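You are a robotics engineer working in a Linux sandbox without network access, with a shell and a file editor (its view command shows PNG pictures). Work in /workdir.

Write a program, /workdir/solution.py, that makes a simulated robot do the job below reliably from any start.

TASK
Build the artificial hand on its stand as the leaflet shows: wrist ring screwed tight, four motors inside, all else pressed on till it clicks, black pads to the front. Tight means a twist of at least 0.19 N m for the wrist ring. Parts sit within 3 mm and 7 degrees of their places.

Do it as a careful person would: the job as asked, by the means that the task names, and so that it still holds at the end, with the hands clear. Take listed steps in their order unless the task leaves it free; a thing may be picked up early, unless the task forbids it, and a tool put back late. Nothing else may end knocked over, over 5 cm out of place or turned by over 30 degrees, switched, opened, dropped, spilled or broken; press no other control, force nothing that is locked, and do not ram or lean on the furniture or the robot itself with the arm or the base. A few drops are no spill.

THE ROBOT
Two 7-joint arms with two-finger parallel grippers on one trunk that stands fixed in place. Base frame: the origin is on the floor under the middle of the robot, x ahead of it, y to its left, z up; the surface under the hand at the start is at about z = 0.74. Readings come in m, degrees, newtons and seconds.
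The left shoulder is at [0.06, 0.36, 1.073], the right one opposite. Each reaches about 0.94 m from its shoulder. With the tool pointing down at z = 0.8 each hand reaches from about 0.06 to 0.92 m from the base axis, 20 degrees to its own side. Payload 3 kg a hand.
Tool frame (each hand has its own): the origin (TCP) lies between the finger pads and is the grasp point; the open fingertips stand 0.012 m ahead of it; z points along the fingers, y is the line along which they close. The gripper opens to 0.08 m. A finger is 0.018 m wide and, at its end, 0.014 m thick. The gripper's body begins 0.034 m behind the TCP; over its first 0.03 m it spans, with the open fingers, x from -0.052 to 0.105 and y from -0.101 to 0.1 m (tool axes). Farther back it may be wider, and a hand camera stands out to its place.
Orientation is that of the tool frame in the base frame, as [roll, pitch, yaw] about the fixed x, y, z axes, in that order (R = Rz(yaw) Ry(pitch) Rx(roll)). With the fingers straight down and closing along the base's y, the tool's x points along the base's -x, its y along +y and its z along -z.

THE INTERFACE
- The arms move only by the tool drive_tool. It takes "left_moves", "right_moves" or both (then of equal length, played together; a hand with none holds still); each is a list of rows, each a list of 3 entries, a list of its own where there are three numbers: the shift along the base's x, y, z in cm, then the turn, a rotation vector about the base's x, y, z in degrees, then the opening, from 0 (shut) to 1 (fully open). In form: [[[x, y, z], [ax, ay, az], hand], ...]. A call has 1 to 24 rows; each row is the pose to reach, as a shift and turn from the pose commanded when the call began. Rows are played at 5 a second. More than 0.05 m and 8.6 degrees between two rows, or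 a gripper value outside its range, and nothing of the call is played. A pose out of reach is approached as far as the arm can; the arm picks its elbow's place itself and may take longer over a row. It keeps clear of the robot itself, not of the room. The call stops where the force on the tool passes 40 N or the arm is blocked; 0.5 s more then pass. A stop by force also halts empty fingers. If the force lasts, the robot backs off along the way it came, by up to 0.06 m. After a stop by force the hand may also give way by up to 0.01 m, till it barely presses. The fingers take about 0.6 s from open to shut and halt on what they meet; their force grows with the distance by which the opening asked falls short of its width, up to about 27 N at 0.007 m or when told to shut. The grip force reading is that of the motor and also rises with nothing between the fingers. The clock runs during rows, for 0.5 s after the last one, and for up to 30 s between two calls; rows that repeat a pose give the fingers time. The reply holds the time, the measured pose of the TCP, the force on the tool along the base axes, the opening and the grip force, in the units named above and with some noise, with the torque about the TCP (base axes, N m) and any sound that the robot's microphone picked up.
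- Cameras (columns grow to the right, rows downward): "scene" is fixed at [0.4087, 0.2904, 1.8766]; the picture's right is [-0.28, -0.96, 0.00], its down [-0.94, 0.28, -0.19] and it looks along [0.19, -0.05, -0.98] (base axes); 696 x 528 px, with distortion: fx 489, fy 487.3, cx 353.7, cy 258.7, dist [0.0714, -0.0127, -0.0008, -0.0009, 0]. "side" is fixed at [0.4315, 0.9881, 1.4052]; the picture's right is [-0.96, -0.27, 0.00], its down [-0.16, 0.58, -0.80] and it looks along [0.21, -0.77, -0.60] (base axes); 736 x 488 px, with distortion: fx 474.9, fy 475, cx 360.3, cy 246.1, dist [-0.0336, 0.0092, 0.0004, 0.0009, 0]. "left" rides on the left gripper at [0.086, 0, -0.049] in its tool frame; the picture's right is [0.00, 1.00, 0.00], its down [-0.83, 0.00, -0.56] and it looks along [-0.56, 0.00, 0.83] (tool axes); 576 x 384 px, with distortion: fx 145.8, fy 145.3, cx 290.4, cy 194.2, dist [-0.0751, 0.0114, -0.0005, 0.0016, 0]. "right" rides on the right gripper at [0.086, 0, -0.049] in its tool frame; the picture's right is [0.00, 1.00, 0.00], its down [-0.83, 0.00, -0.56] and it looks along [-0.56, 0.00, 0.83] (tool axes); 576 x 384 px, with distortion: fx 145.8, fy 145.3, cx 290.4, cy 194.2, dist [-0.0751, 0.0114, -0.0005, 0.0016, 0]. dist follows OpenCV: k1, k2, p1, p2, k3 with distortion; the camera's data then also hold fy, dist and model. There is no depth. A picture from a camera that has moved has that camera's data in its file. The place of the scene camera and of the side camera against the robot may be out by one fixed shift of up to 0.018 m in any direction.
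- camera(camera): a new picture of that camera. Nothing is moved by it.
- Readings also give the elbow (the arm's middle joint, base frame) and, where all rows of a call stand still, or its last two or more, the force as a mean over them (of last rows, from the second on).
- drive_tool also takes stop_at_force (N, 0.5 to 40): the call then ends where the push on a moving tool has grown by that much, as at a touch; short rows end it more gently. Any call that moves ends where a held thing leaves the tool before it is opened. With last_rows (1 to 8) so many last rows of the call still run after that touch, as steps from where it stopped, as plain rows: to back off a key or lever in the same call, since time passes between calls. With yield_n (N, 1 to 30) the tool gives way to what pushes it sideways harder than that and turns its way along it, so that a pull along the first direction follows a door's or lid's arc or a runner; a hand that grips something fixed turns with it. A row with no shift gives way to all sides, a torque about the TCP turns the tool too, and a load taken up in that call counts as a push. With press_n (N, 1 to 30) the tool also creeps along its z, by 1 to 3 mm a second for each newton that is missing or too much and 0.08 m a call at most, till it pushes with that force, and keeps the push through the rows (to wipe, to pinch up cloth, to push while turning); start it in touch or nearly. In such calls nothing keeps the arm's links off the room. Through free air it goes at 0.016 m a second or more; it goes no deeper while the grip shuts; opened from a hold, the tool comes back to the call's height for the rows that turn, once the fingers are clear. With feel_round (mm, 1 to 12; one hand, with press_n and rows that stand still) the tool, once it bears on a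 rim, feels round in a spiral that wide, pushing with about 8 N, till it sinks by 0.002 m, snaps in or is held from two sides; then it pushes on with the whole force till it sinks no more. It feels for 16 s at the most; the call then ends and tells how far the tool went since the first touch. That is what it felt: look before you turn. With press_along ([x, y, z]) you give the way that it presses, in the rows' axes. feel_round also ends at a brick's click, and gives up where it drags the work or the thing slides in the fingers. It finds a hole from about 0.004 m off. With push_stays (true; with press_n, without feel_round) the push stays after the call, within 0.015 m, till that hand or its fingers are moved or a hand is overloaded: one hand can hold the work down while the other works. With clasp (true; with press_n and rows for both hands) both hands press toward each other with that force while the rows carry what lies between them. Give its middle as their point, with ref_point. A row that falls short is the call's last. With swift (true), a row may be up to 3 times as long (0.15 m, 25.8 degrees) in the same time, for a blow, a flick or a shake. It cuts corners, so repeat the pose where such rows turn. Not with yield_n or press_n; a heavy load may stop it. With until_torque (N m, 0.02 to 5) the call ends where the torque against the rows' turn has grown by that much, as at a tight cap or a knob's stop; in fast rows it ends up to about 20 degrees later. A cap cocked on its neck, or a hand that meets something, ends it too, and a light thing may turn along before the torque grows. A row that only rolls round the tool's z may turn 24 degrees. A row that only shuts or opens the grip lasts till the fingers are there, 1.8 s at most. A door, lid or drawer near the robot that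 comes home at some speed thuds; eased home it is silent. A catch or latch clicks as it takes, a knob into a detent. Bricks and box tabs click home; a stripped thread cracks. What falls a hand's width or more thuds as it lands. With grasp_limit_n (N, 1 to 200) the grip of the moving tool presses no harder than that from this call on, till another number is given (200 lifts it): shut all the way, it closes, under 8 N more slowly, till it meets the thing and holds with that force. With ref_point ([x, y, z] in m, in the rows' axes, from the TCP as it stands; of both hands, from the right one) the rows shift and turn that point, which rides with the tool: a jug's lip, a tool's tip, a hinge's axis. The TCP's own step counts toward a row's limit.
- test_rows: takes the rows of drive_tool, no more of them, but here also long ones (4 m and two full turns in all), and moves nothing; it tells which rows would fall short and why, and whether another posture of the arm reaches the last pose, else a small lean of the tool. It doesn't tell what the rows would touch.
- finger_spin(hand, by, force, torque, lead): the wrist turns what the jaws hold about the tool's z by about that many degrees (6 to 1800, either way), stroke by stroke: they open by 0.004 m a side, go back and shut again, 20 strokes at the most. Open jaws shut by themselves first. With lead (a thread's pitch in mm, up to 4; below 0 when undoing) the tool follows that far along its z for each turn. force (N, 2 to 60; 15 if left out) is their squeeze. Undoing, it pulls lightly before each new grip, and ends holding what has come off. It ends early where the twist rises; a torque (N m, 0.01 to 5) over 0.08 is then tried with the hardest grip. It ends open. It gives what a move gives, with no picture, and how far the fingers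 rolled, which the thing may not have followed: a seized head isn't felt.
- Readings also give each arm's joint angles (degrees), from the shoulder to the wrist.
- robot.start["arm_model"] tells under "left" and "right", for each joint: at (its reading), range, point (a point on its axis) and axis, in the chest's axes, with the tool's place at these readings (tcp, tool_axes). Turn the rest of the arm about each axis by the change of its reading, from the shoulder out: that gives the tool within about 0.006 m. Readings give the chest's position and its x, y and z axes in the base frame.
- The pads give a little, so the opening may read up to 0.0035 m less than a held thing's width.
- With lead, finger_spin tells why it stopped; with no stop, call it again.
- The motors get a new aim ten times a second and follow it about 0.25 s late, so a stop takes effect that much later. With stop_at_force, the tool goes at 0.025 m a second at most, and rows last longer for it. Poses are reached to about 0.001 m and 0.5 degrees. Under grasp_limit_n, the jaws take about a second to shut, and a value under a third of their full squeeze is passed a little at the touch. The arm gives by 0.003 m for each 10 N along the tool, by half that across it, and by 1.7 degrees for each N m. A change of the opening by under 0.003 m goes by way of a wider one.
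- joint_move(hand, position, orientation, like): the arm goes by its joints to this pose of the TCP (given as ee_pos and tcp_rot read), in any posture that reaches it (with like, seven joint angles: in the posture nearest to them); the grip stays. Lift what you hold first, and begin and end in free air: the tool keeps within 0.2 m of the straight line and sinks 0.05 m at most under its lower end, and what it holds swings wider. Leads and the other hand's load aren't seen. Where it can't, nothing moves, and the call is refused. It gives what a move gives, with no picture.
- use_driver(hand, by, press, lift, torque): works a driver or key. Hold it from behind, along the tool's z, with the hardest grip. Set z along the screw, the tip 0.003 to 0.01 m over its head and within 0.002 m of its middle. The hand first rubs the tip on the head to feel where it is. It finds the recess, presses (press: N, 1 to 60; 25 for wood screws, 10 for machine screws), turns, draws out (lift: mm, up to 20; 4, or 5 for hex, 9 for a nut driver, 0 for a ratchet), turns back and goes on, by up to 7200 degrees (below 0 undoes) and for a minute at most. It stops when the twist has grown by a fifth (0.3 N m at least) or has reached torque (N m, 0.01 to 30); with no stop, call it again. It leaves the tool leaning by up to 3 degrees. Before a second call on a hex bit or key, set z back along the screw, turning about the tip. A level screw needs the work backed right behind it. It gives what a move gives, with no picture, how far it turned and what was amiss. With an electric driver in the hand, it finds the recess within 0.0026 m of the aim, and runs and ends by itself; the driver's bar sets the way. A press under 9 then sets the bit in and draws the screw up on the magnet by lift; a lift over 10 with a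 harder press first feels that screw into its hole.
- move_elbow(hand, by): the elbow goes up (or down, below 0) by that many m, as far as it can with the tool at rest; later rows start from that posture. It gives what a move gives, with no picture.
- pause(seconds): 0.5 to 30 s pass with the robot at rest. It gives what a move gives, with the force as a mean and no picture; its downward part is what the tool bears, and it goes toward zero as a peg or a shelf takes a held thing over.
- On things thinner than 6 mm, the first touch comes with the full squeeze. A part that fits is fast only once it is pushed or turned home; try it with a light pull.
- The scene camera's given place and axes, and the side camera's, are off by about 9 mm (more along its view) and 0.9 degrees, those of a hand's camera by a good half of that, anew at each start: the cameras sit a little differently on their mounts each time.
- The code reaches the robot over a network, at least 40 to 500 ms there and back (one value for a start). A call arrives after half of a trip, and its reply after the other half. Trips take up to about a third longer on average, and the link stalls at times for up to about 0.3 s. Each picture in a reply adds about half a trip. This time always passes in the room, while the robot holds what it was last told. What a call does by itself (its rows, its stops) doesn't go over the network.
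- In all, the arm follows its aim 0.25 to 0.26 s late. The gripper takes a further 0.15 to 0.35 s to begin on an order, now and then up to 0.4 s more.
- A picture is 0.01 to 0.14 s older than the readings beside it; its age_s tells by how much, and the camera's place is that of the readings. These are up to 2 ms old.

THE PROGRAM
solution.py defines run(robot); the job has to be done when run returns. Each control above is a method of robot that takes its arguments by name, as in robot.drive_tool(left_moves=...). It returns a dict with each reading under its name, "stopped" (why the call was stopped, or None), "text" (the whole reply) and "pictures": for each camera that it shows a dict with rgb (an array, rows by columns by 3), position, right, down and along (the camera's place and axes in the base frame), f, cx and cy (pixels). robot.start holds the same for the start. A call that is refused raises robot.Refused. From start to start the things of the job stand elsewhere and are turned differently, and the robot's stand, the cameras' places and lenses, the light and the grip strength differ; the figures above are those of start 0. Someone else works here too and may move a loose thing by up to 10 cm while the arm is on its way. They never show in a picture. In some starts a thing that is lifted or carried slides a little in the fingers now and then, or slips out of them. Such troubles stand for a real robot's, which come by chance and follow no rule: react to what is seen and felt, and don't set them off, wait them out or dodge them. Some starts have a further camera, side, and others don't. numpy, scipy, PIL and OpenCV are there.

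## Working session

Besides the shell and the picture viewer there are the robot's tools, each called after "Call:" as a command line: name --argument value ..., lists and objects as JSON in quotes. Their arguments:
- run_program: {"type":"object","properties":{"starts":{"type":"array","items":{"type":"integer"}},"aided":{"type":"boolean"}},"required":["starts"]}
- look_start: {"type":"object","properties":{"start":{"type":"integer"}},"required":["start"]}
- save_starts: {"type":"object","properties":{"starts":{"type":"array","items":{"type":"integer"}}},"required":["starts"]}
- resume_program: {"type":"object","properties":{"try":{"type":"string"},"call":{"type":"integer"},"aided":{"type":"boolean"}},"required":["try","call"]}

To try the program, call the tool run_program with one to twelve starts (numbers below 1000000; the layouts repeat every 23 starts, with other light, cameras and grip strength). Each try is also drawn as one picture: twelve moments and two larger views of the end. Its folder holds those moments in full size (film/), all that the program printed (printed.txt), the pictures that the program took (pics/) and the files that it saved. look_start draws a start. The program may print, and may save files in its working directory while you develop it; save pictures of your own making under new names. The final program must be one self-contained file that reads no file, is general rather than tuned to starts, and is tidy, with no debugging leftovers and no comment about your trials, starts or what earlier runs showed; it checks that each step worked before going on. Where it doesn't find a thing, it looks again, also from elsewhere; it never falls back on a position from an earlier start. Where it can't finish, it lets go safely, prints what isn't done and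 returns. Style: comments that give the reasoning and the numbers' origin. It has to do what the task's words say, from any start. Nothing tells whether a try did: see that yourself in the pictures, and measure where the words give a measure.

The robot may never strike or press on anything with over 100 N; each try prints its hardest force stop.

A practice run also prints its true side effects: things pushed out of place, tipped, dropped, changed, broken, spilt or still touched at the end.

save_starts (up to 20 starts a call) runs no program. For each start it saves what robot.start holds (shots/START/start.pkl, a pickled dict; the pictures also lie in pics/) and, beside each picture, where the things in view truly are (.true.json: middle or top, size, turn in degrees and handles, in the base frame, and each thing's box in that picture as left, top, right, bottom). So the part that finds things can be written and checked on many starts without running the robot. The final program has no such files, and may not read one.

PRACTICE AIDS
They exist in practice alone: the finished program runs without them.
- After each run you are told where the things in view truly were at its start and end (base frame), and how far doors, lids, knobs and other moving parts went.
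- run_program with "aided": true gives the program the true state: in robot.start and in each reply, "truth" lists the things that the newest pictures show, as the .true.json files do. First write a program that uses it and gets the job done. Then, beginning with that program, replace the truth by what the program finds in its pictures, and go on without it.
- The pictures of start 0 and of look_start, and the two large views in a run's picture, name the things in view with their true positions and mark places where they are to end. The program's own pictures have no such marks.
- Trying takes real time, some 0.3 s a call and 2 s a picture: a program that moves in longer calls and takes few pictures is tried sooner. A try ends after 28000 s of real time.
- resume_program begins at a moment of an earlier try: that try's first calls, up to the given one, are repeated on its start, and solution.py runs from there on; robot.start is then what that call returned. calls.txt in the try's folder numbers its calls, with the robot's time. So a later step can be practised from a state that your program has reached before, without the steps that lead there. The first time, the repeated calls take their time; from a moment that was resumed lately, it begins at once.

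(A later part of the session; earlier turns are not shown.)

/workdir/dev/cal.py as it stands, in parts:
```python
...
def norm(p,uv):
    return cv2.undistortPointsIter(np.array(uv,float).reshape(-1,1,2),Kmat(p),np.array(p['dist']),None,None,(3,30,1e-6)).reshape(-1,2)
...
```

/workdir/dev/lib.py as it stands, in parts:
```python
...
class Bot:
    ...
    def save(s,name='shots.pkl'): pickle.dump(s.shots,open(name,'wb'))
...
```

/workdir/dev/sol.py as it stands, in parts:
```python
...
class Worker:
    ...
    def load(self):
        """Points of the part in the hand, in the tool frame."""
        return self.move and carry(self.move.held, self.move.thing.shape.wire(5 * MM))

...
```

Call:
run_program --starts '[136,137,138,139,140]'

```text
start 136: the program ran to its end; ended at 1053 s after 476 calls; force stops 0; side effects: none; picture: runs/057_start136/film.png
truly, at the start (base frame, m): finger motor middle [0.774, 0.587, 0.759], turned -75.0 degrees; finger motor middle [0.786, 0.542, 0.759], turned -75.0 degrees; finger motor middle [0.798, 0.498, 0.759], turned -75.0 degrees; finger motor middle [0.773, 0.319, 0.757], turned -90.0 degrees; wrist ring middle [0.669, 0.221, 0.75], turned -151.0 degrees; hand palm middle [0.552, 0.099, 0.777], turned 142.0 degrees; knuckle bar middle [0.684, 0.084, 0.758], turned -126.0 degrees; finger link middle [0.643, 0.63, 0.765], turned -90.0 degrees; fingertip middle [0.803, -0.095, 0.762], turned -155.0 degrees; finger link middle [0.567, 0.454, 0.765], turned 157.0 degrees; fingertip middle [0.807, -0.03, 0.762], turned -90.0 degrees; finger link middle [0.767, 0.384, 0.765], turned 25.0 degrees; fingertip middle [0.757, -0.11, 0.762], turned 170.0 degrees; finger link middle [0.815, 0.348, 0.765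], turned -38.0 degrees; fingertip middle [0.548, -0.232, 0.751], turned 97.0 degrees; thumb link middle [0.74, 0.26, 0.762], turned 20.0 degrees
truly, at the end (base frame, m): finger motor middle [0.76, 0.128, 0.866], turned -112.0 degrees; finger motor middle [0.76, 0.192, 0.866], turned -91.0 degrees; finger motor middle [0.76, 0.15, 0.866], turned -119.0 degrees; finger motor middle [0.76, 0.171, 0.866], turned -111.0 degrees; wrist ring middle [0.76, 0.16, 0.786], turned 177.0 degrees; hand palm middle [0.768, 0.147, 0.834], turned -90.0 degrees; knuckle bar middle [0.759, 0.16, 0.89], turned -90.0 degrees; finger link middle [0.759, 0.128, 0.92], turned -90.0 degrees; fingertip middle [0.757, 0.149, 0.961], turned -90.0 degrees; finger link middle [0.759, 0.192, 0.916], turned -90.0 degrees; fingertip middle [0.757, 0.17, 0.958], turned -90.0 degrees; finger link middle [0.759, 0.17, 0.92], turned -90.0 degrees; fingertip middle [0.757, 0.128, 0.958], turned -90.0 degrees; finger link middle [0.759, 0.149, 0.923], turned -90.0 degrees; fingertip middle [0.757, 0.191, 0.954], turned -89.0 degrees; thumb link middle [0.756, 0.096, 0.851], turned -90.0 degrees
motor: the motor slipped out
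Every part is fitted.

start 137: the program ran to its end; ended at 992 s after 424 calls; force stops 0; side effects: none; picture: runs/057_start137/film.png
truly, at the start (base frame, m): finger motor middle [0.822, 0.544, 0.757], turned -61.0 degrees; finger motor middle [0.745, 0.487, 0.759], turned -87.0 degrees; finger motor middle [0.748, 0.442, 0.759], turned -87.0 degrees; finger motor middle [0.751, 0.396, 0.759], turned -87.0 degrees; wrist ring middle [0.819, 0.274, 0.75], turned 96.0 degrees; hand palm middle [0.549, 0.402, 0.777], turned -90.0 degrees; knuckle bar middle [0.752, -0.092, 0.758], turned 155.0 degrees; finger link middle [0.768, 0.641, 0.765], turned -172.0 degrees; fingertip middle [0.707, -0.118, 0.749], turned 15.0 degrees; finger link middle [0.686, 0.336, 0.765], turned 170.0 degrees; fingertip middle [0.888, -0.213, 0.762], turned 42.0 degrees; finger link middle [0.542, 0.15, 0.765], turned -48.0 degrees; fingertip middle [0.594, 0.166, 0.762], turned 152.0 degrees; finger link middle [0.81, 0.464, 0.765], turned -175.0 degrees; fingertip middle [0.715, -0.22, 0.762], turned -141.0 degrees; thumb link middle [0.697, 0.255, 0.762], turned 100.0 degrees
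truly, at the end (base frame, m): finger motor middle [0.76, 0.192, 0.866], turned -105.0 degrees; finger motor middle [0.76, 0.128, 0.866], turned -112.0 degrees; finger motor middle [0.76, 0.149, 0.866], turned -130.0 degrees; finger motor middle [0.76, 0.171, 0.866], turned -113.0 degrees; wrist ring middle [0.76, 0.16, 0.786], turned -29.0 degrees; hand palm middle [0.768, 0.148, 0.834], turned -90.0 degrees; knuckle bar middle [0.759, 0.16, 0.89], turned -90.0 degrees; finger link middle [0.759, 0.191, 0.916], turned -90.0 degrees; fingertip middle [0.757, 0.191, 0.954], turned -90.0 degrees; finger link middle [0.759, 0.17, 0.92], turned -90.0 degrees; fingertip middle [0.757, 0.17, 0.958], turned -90.0 degrees; finger link middle [0.759, 0.149, 0.923], turned -90.0 degrees; fingertip middle [0.757, 0.129, 0.958], turned -90.0 degrees; finger link middle [0.759, 0.128, 0.92], turned -90.0 degrees; fingertip middle [0.757, 0.15, 0.961], turned -90.0 degrees; thumb link middle [0.756, 0.096, 0.851], turned -90.0 degrees
wrist ring: the wrist ring slipped out
Every part is fitted.

start 138: the program ran to its end; ended at 1231 s after 498 calls; force stops 0; side effects: none; picture: runs/057_start138/film.png
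truly, at the start (base frame, m): finger motor middle [0.666, 0.646, 0.757], turned 47.0 degrees; finger motor middle [0.748, 0.421, 0.759], turned -95.0 degrees; finger motor middle [0.743, 0.375, 0.759], turned -95.0 degrees; finger motor middle [0.739, 0.33, 0.759], turned -95.0 degrees; wrist ring middle [0.591, 0.129, 0.75], turned 103.0 degrees; hand palm middle [0.725, 0.206, 0.777], turned -7.0 degrees; knuckle bar middle [0.875, 0.088, 0.758], turned 126.0 degrees; finger link middle [0.68, 0.325, 0.765], turned 144.0 degrees; fingertip middle [0.79, 0.016, 0.762], turned 99.0 degrees; finger link middle [0.554, 0.416, 0.765], turned 73.0 degrees; fingertip middle [0.821, -0.131, 0.762], turned 142.0 degrees; finger link middle [0.599, 0.53, 0.775], turned 177.0 degrees; fingertip middle [0.695, -0.333, 0.762], turned 138.0 degrees; finger link middle [0.559, 0.586, 0.765], turned -44.0 degrees; fingertip middle [0.923, -0.207, 0.762], turned -72.0 degrees; thumb link middle [0.842, 0.352, 0.762], turned -148.0 degrees
truly, at the end (base frame, m): finger motor middle [0.76, 0.1, 0.866], turned -10.0 degrees; finger motor middle [0.76, 0.079, 0.866], turned -118.0 degrees; finger motor middle [0.76, 0.142, 0.866], turned -118.0 degrees; finger motor middle [0.76, 0.121, 0.866], turned -119.0 degrees; wrist ring middle [0.76, 0.11, 0.786], turned 128.0 degrees; hand palm middle [0.768, 0.097, 0.834], turned -90.0 degrees; knuckle bar middle [0.759, 0.11, 0.89], turned -90.0 degrees; finger link middle [0.759, 0.141, 0.916], turned -90.0 degrees; fingertip middle [0.757, 0.079, 0.958], turned -90.0 degrees; finger link middle [0.759, 0.12, 0.92], turned -89.0 degrees; fingertip middle [0.757, 0.099, 0.961], turned -90.0 degrees; finger link middle [0.759,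 0.078, 0.92], turned -90.0 degrees; fingertip middle [0.757, 0.142, 0.954], turned -90.0 degrees; finger link middle [0.759, 0.099, 0.923], turned -90.0 degrees; fingertip middle [0.757, 0.121, 0.958], turned -90.0 degrees; thumb link middle [0.756, 0.046, 0.851], turned -89.0 degrees
wrist ring: the knuckle bar slipped out
fingertip: the fingertip slipped out
After a pop, the thumb tip is pressed again
Every part is fitted.

start 139: the program ran to its end; ended at 973 s after 449 calls; force stops 1, the hardest at 40 N; side effects: none; picture: runs/057_start139/film.png
truly, at the start (base frame, m): finger motor middle [0.875, 0.624, 0.757], turned -79.0 degrees; finger motor middle [0.836, 0.425, 0.759], turned -96.0 degrees; finger motor middle [0.831, 0.379, 0.759], turned -96.0 degrees; finger motor middle [0.825, 0.333, 0.759], turned -96.0 degrees; wrist ring middle [0.642, 0.203, 0.75], turned -66.0 degrees; hand palm middle [0.831, 0.206, 0.777], turned -99.0 degrees; knuckle bar middle [0.757, -0.033, 0.758], turned -150.0 degrees; finger link middle [0.639, 0.315, 0.765], turned 50.0 degrees; fingertip middle [0.644, 0.12, 0.762], turned 4.0 degrees; finger link middle [0.599, 0.119, 0.765], turned 11.0 degrees; fingertip middle [0.787, -0.186, 0.762], turned -155.0 degrees; finger link middle [0.663, 0.333, 0.75], turned -86.0 degrees; fingertip middle [0.596, -0.029, 0.762], turned 70.0 degrees; finger link middle [0.809, 0.088, 0.777], turned -176.0 degrees; fingertip middle [0.854, -0.085, 0.762], turned 42.0 degrees; thumb link middle [0.65, 0.007, 0.762], turned 167.0 degrees
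truly, at the end (base frame, m): finger motor middle [0.76, 0.141, 0.866], turned -174.0 degrees; finger motor middle [0.76, 0.121, 0.866], turned -129.0 degrees; finger motor middle [0.76, 0.079, 0.866], turned -114.0 degrees; finger motor middle [0.76, 0.099, 0.866], turned -128.0 degrees; wrist ring middle [0.76, 0.11, 0.786], turned -25.0 degrees; hand palm middle [0.768, 0.098, 0.834], turned -90.0 degrees; knuckle bar middle [0.759, 0.11, 0.89], turned -90.0 degrees; finger link middle [0.759, 0.12, 0.92], turned -90.0 degrees; fingertip middle [0.757, 0.099, 0.961], turned -90.0 degrees; finger link middle [0.759, 0.099, 0.923], turned -90.0 degrees; fingertip middle [0.757, 0.121, 0.958], turned -90.0 degrees; finger link middle [0.759, 0.141, 0.916], turned -90.0 degrees; fingertip middle [0.757, 0.078, 0.958], turned -90.0 degrees; finger link middle [0.759, 0.078, 0.92], turned -90.0 degrees; fingertip middle [0.757, 0.142, 0.954], turned -90.0 degrees; thumb link middle [0.756, 0.046, 0.851], turned -91.0 degrees
At 475.8 s: stopped in row 1 (left hand): the force on the tool passed its limit at 40 N (the readings are from after the stop); the commanded pose is now the measured one
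Every part is fitted.

start 140: the program ran to its end; ended at 877 s after 418 calls; force stops 0; side effects: none; picture: runs/057_start140/film.png
truly, at the start (base frame, m): finger motor middle [0.713, 0.642, 0.757], turned 21.0 degrees; finger motor middle [0.739, 0.452, 0.759], turned -94.0 degrees; finger motor middle [0.736, 0.406, 0.759], turned -94.0 degrees; finger motor middle [0.733, 0.36, 0.759], turned -94.0 degrees; wrist ring middle [0.644, 0.26, 0.75], turned 116.0 degrees; hand palm middle [0.855, 0.29, 0.777], turned 74.0 degrees; knuckle bar middle [0.791, 0.023, 0.758], turned -116.0 degrees; finger link middle [0.582, 0.293, 0.765], turned 121.0 degrees; fingertip middle [0.745, -0.118, 0.762], turned -45.0 degrees; finger link middle [0.56, 0.394, 0.765], turned -106.0 degrees; fingertip middle [0.59, 0.192, 0.762], turned 145.0 degrees; finger link middle [0.572, 0.435, 0.765], turned -125.0 degrees; fingertip middle [0.545, -0.222, 0.762], turned -7.0 degrees; finger link middle [0.641, 0.373, 0.775], turned -37.0 degrees; fingertip middle [0.708, -0.186, 0.762], turned 137.0 degrees; thumb link middle [0.616, 0.62, 0.762], turned 157.0 degrees
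truly, at the end (base frame, m): finger motor middle [0.76, 0.129, 0.866], turned -19.0 degrees; finger motor middle [0.76, 0.192, 0.866], turned -126.0 degrees; finger motor middle [0.76, 0.171, 0.866], turned -132.0 degrees; finger motor middle [0.76, 0.15, 0.866], turned -126.0 degrees; wrist ring middle [0.76, 0.16, 0.786], turned 134.0 degrees; hand palm middle [0.768, 0.147, 0.834], turned -90.0 degrees; knuckle bar middle [0.759, 0.16, 0.89], turned -90.0 degrees; finger link middle [0.759, 0.192, 0.916], turned -90.0 degrees; fingertip middle [0.757, 0.17, 0.958], turned -89.0 degrees; finger link middle [0.759, 0.149, 0.923], turned -90.0 degrees; fingertip middle [0.757, 0.128, 0.958], turned -90.0 degrees; finger link middle [0.759, 0.17, 0.92], turned -90.0 degrees; fingertip middle [0.757, 0.15, 0.961], turned -91.0 degrees; finger link middle [0.759, 0.128, 0.92], turned -89.0 degrees; fingertip middle [0.757, 0.192, 0.954], turned -90.0 degrees; thumb link middle [0.756, 0.096, 0.851], turned -90.0 degrees
thumb tip: the thumb tip did not go home
Every part is fitted.
```

```bash
cd /workdir; cmp solution.py solution_v9_final.py && echo same; cat dev/endcrop.py; OMP_NUM_THREADS=1 python dev/endcrop.py v/end131.png runs/056_start13[1-5] runs/057_start1*; python -c "
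from PIL import Image; print(Image.open('v/end131.png').size)"; echo; awk '$2>440 && $2<500' runs/057_start139/calls.txt | cut -c1-160; ls runs/057_start139/film runs/057_start138/film
```

```text
same
import sys, glob, json, numpy as np
from PIL import Image, ImageDraw
runs=sys.argv[2:]
W=Image.new('RGB',(1500,1000))
for i,r in enumerate(runs):
    f=sorted(glob.glob(r+'/film/*'))[-1]
    im=Image.open(f).convert('RGB')
    j=json.load(open(r+'/pics/000_scene.json'))
    w0,h0=Image.open(r+'/pics/000_scene.png').size
    s=im.size[1]/h0; ox=(im.size[0]-w0*s)/2
    p=np.array([0.76,0.12,0.86])-j['position']
    u=j['cx']+j['f']*(p@j['right'])/(p@j['along']); v=j['cy']+j['f']*(p@j['down'])/(p@j['along'])
    u=u*s+ox; v*=s
    c=im.crop((int(u-55),int(v-55),int(u+55),int(v+55))).resize((500,500),Image.LANCZOS)
    ImageDraw.Draw(c).text((4,4),f[5:],fill='yellow')
    W.paste(c,((i%3)*500,(i//3)*500))
W.save(sys.argv[1])
(1500, 1000)

162 444.5 s drive_tool
163 446.0 s drive_tool
164 447.4 s drive_tool
165 448.7 s drive_tool
166 453.0 s drive_tool
167 453.2 s camera
168 454.6 s drive_tool
169 456.2 s drive_tool
170 457.5 s drive_tool
171 458.8 s drive_tool
172 459.0 s camera
173 462.9 s drive_tool
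174 463.1 s camera
175 464.5 s drive_tool
176 465.9 s drive_tool
177 473.0 s drive_tool
178 474.6 s drive_tool
179 475.8 s drive_tool
180 477.1 s drive_tool
181 481.5 s drive_tool
182 481.7 s camera
183 483.1 s drive_tool
184 484.6 s drive_tool
185 485.9 s drive_tool
186 487.3 s drive_tool
187 487.5 s camera
188 491.8 s drive_tool
189 492.0 s camera
190 493.4 s drive_tool
191 494.7 s drive_tool
runs/057_start138/film:
00_0s.png
01_29s.png
02_73s.png
03_132s.png
04_187s.png
05_241s.png
06_352s.png
07_516s.png
08_642s.png
09_792s.png
10_1089s.png
11_1231s.png

runs/057_start139/film:
00_0s.png
01_25s.png
02_50s.png
03_82s.png
04_153s.png
05_201s.png
06_256s.png
07_392s.png
08_501s.png
09_661s.png
10_821s.png
11_973s.png
```

View /workdir/v/end131.png

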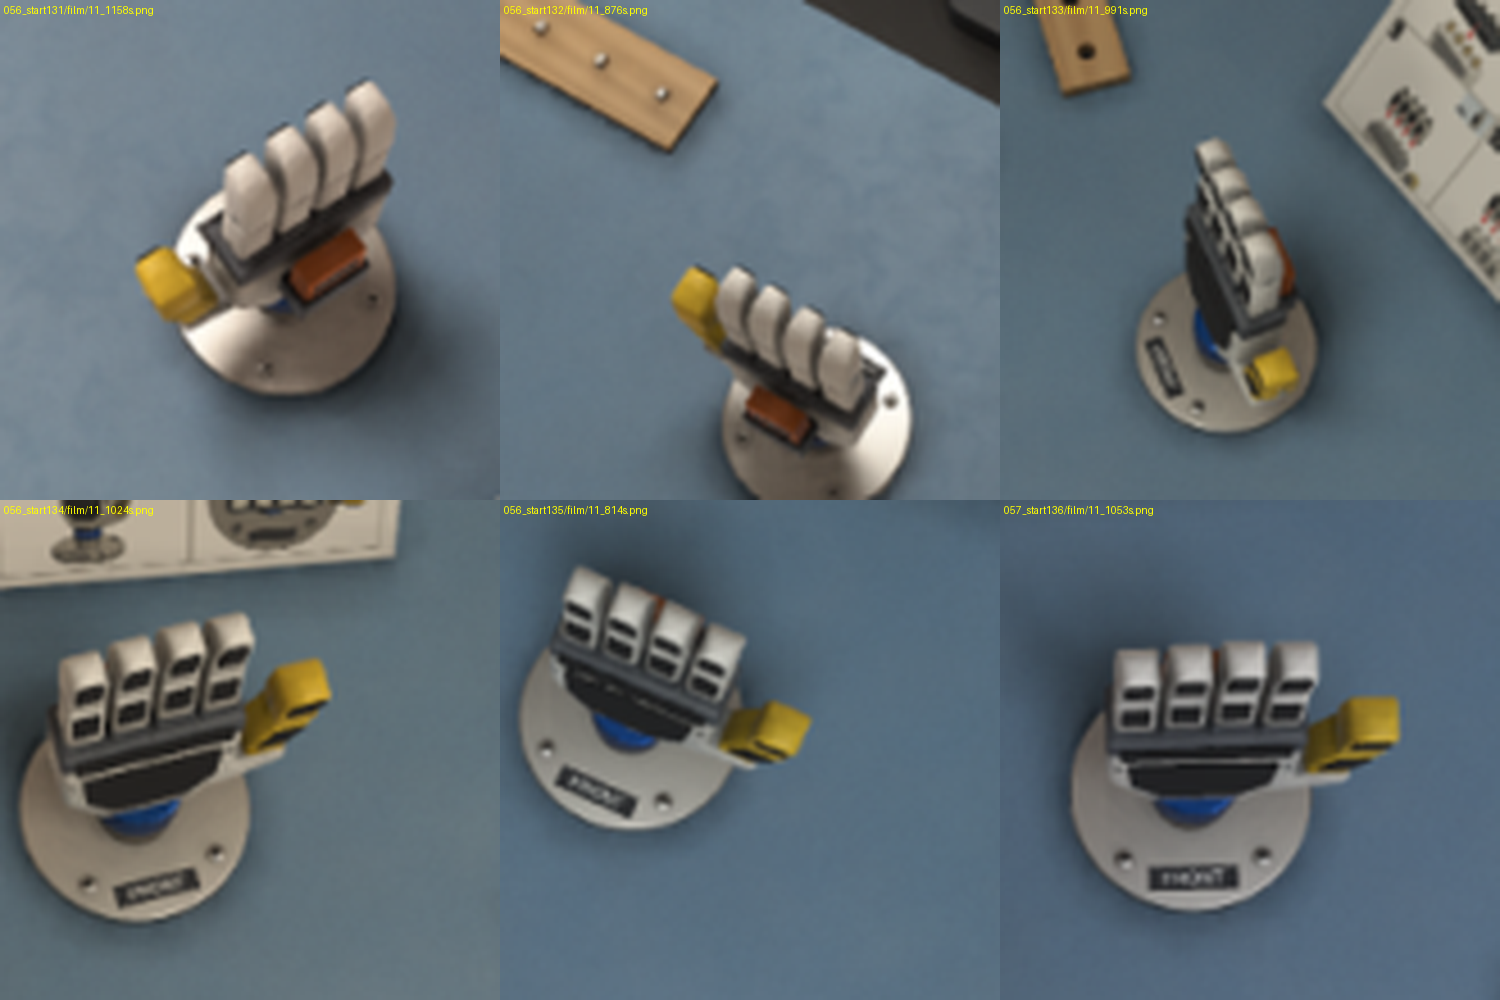

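```bash
cd /workdir; OMP_NUM_THREADS=1 python dev/endcrop.py v/end137.png runs/057_start13[7-9] runs/057_start140; python - <<'EOF'
import glob, json, numpy as np, cv2
from PIL import Image, ImageDraw
def pics(r): return sorted(glob.glob(r+'/pics/*left.png')+glob.glob(r+'/pics/*right.png'))
def crop(f,p,half=70):
    j=json.load(open(f[:-4]+'.json')); d=np.array(p)-j['position']; z=d@j['along']
    u=j['cx']+j['f']*(d@j['right'])/z; v=j['cy']+j['f']*(d@j['down'])/z
    c=Image.open(f).convert('RGB').crop((int(u-half),int(v-half),int(u+half),int(v+half))).resize((375,375),Image.LANCZOS)
    ImageDraw.Draw(c).text((4,4),f[9:],fill='yellow'); return np.array(c)
# the latest picture of each run with the most orange (battery) in it, among the last ones
rows=[]
for r,y in (('runs/056_start134',0.16),('runs/057_start137',0.16),('runs/057_start138',0.11),('runs/057_start139',0.11),('runs/057_start140',0.16)):
    best=[]
    for f in pics(r)[-24:]:
        h=cv2.cvtColor(np.array(Image.open(f).convert('RGB')),cv2.COLOR_RGB2HSV)
        j=json.load(open(f[:-4]+'.json'))
        if np.linalg.norm(np.array(j['position'])[:2]-[0.76,y])<0.15:
            best.append((((h[...,0]>4)&(h[...,0]<14)&(h[...,1]>150)&(h[...,2]>60)).sum(),f))
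    rows.append(crop(max(best)[1],[0.775,y,0.86],80))
R='runs/057_start139'; P=pics(R)
# the n-th camera call is the n-th hand picture after the start's two
cams=[int(l.split()[0]) for l in open(R+'/calls.txt') if l.split()[-1]=='camera']
P=[f for f in P if not f.split('/')[-1].startswith('000')]
print(len(cams),len(P))
for n in (174,189):
    f=P[cams.index(n)]; print(n,f,np.round(json.load(open(f[:-4]+'.json'))['position'],3)); rows.append(crop(f,[0.76,0.11,0.88],80))
rows.append(rows[0]*0)
Image.fromarray(np.vstack([np.hstack(rows[:4]),np.hstack(rows[4:8])])).save('v/bat.png')
EOF
```

```text
106 106
174 runs/057_start139/pics/205_left.png [0.738 0.182 0.967]
189 runs/057_start139/pics/221_left.png [0.74  0.202 0.965]
```

View /workdir/v/end137.png

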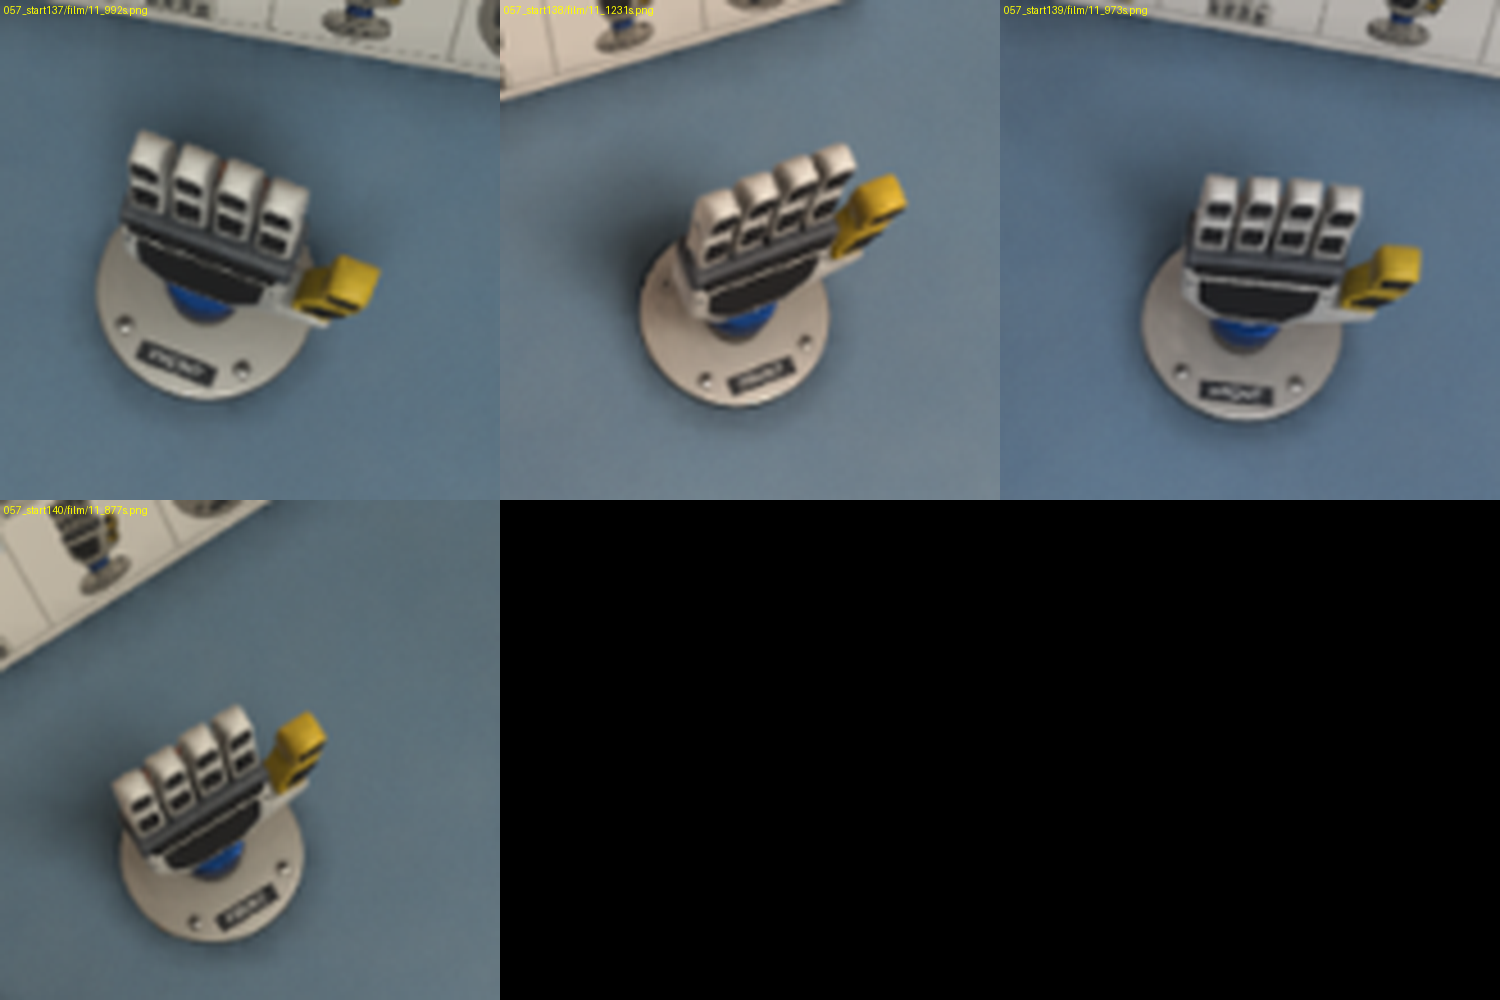

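View /workdir/v/bat.png

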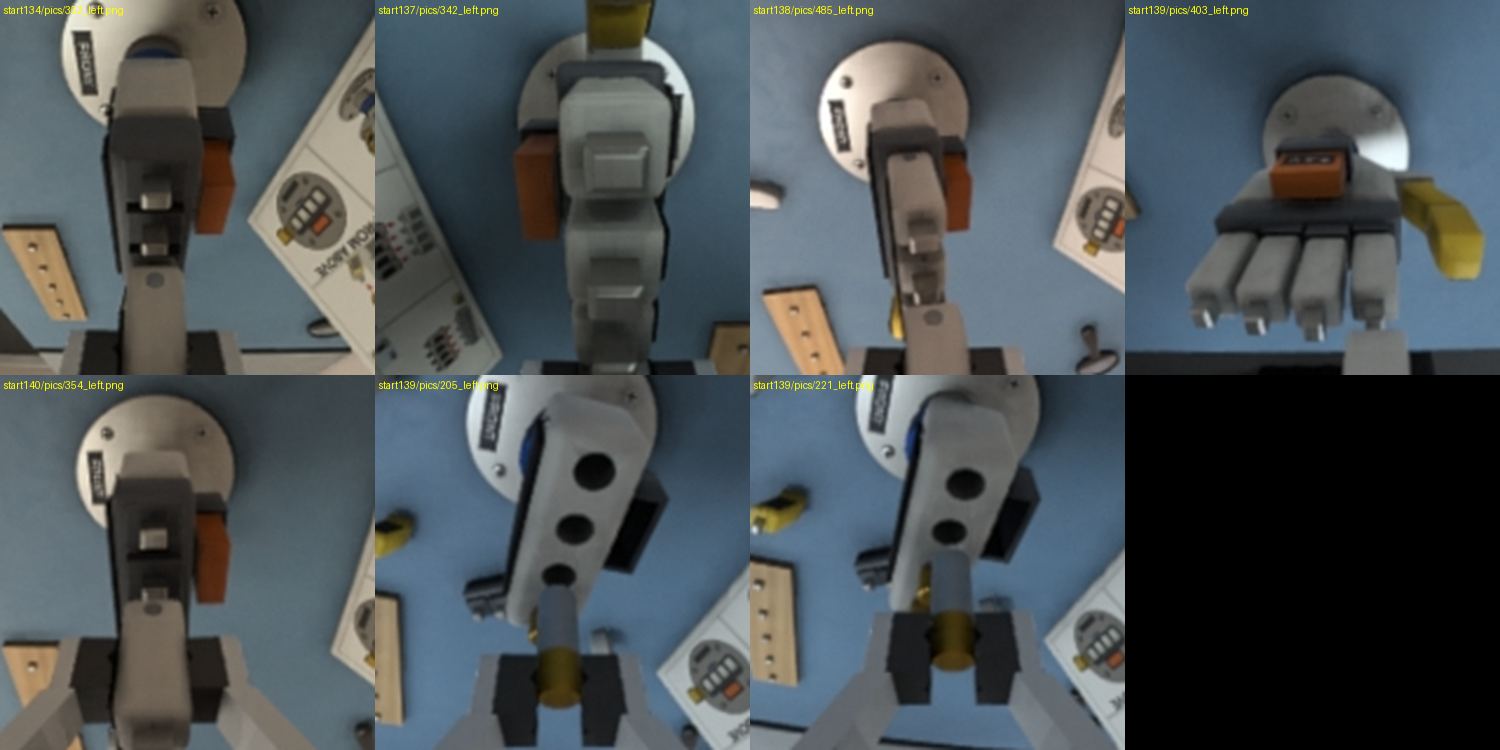

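```bash
cd /workdir; python -m py_compile solution.py && echo compiles; for r in runs/056_start13* runs/057_start1*; do cmp -s solution.py $r/solution.py && echo -n "same " || echo -n "DIFF "; done; echo; grep -nE "open\(|pickle|truth|imwrite|\.save\(|time\.sleep" solution.py || echo "no file access, truth or sleeps"
```

```text
compiles
same same same same same same same same same same same 
no file access, truth or sleeps
```

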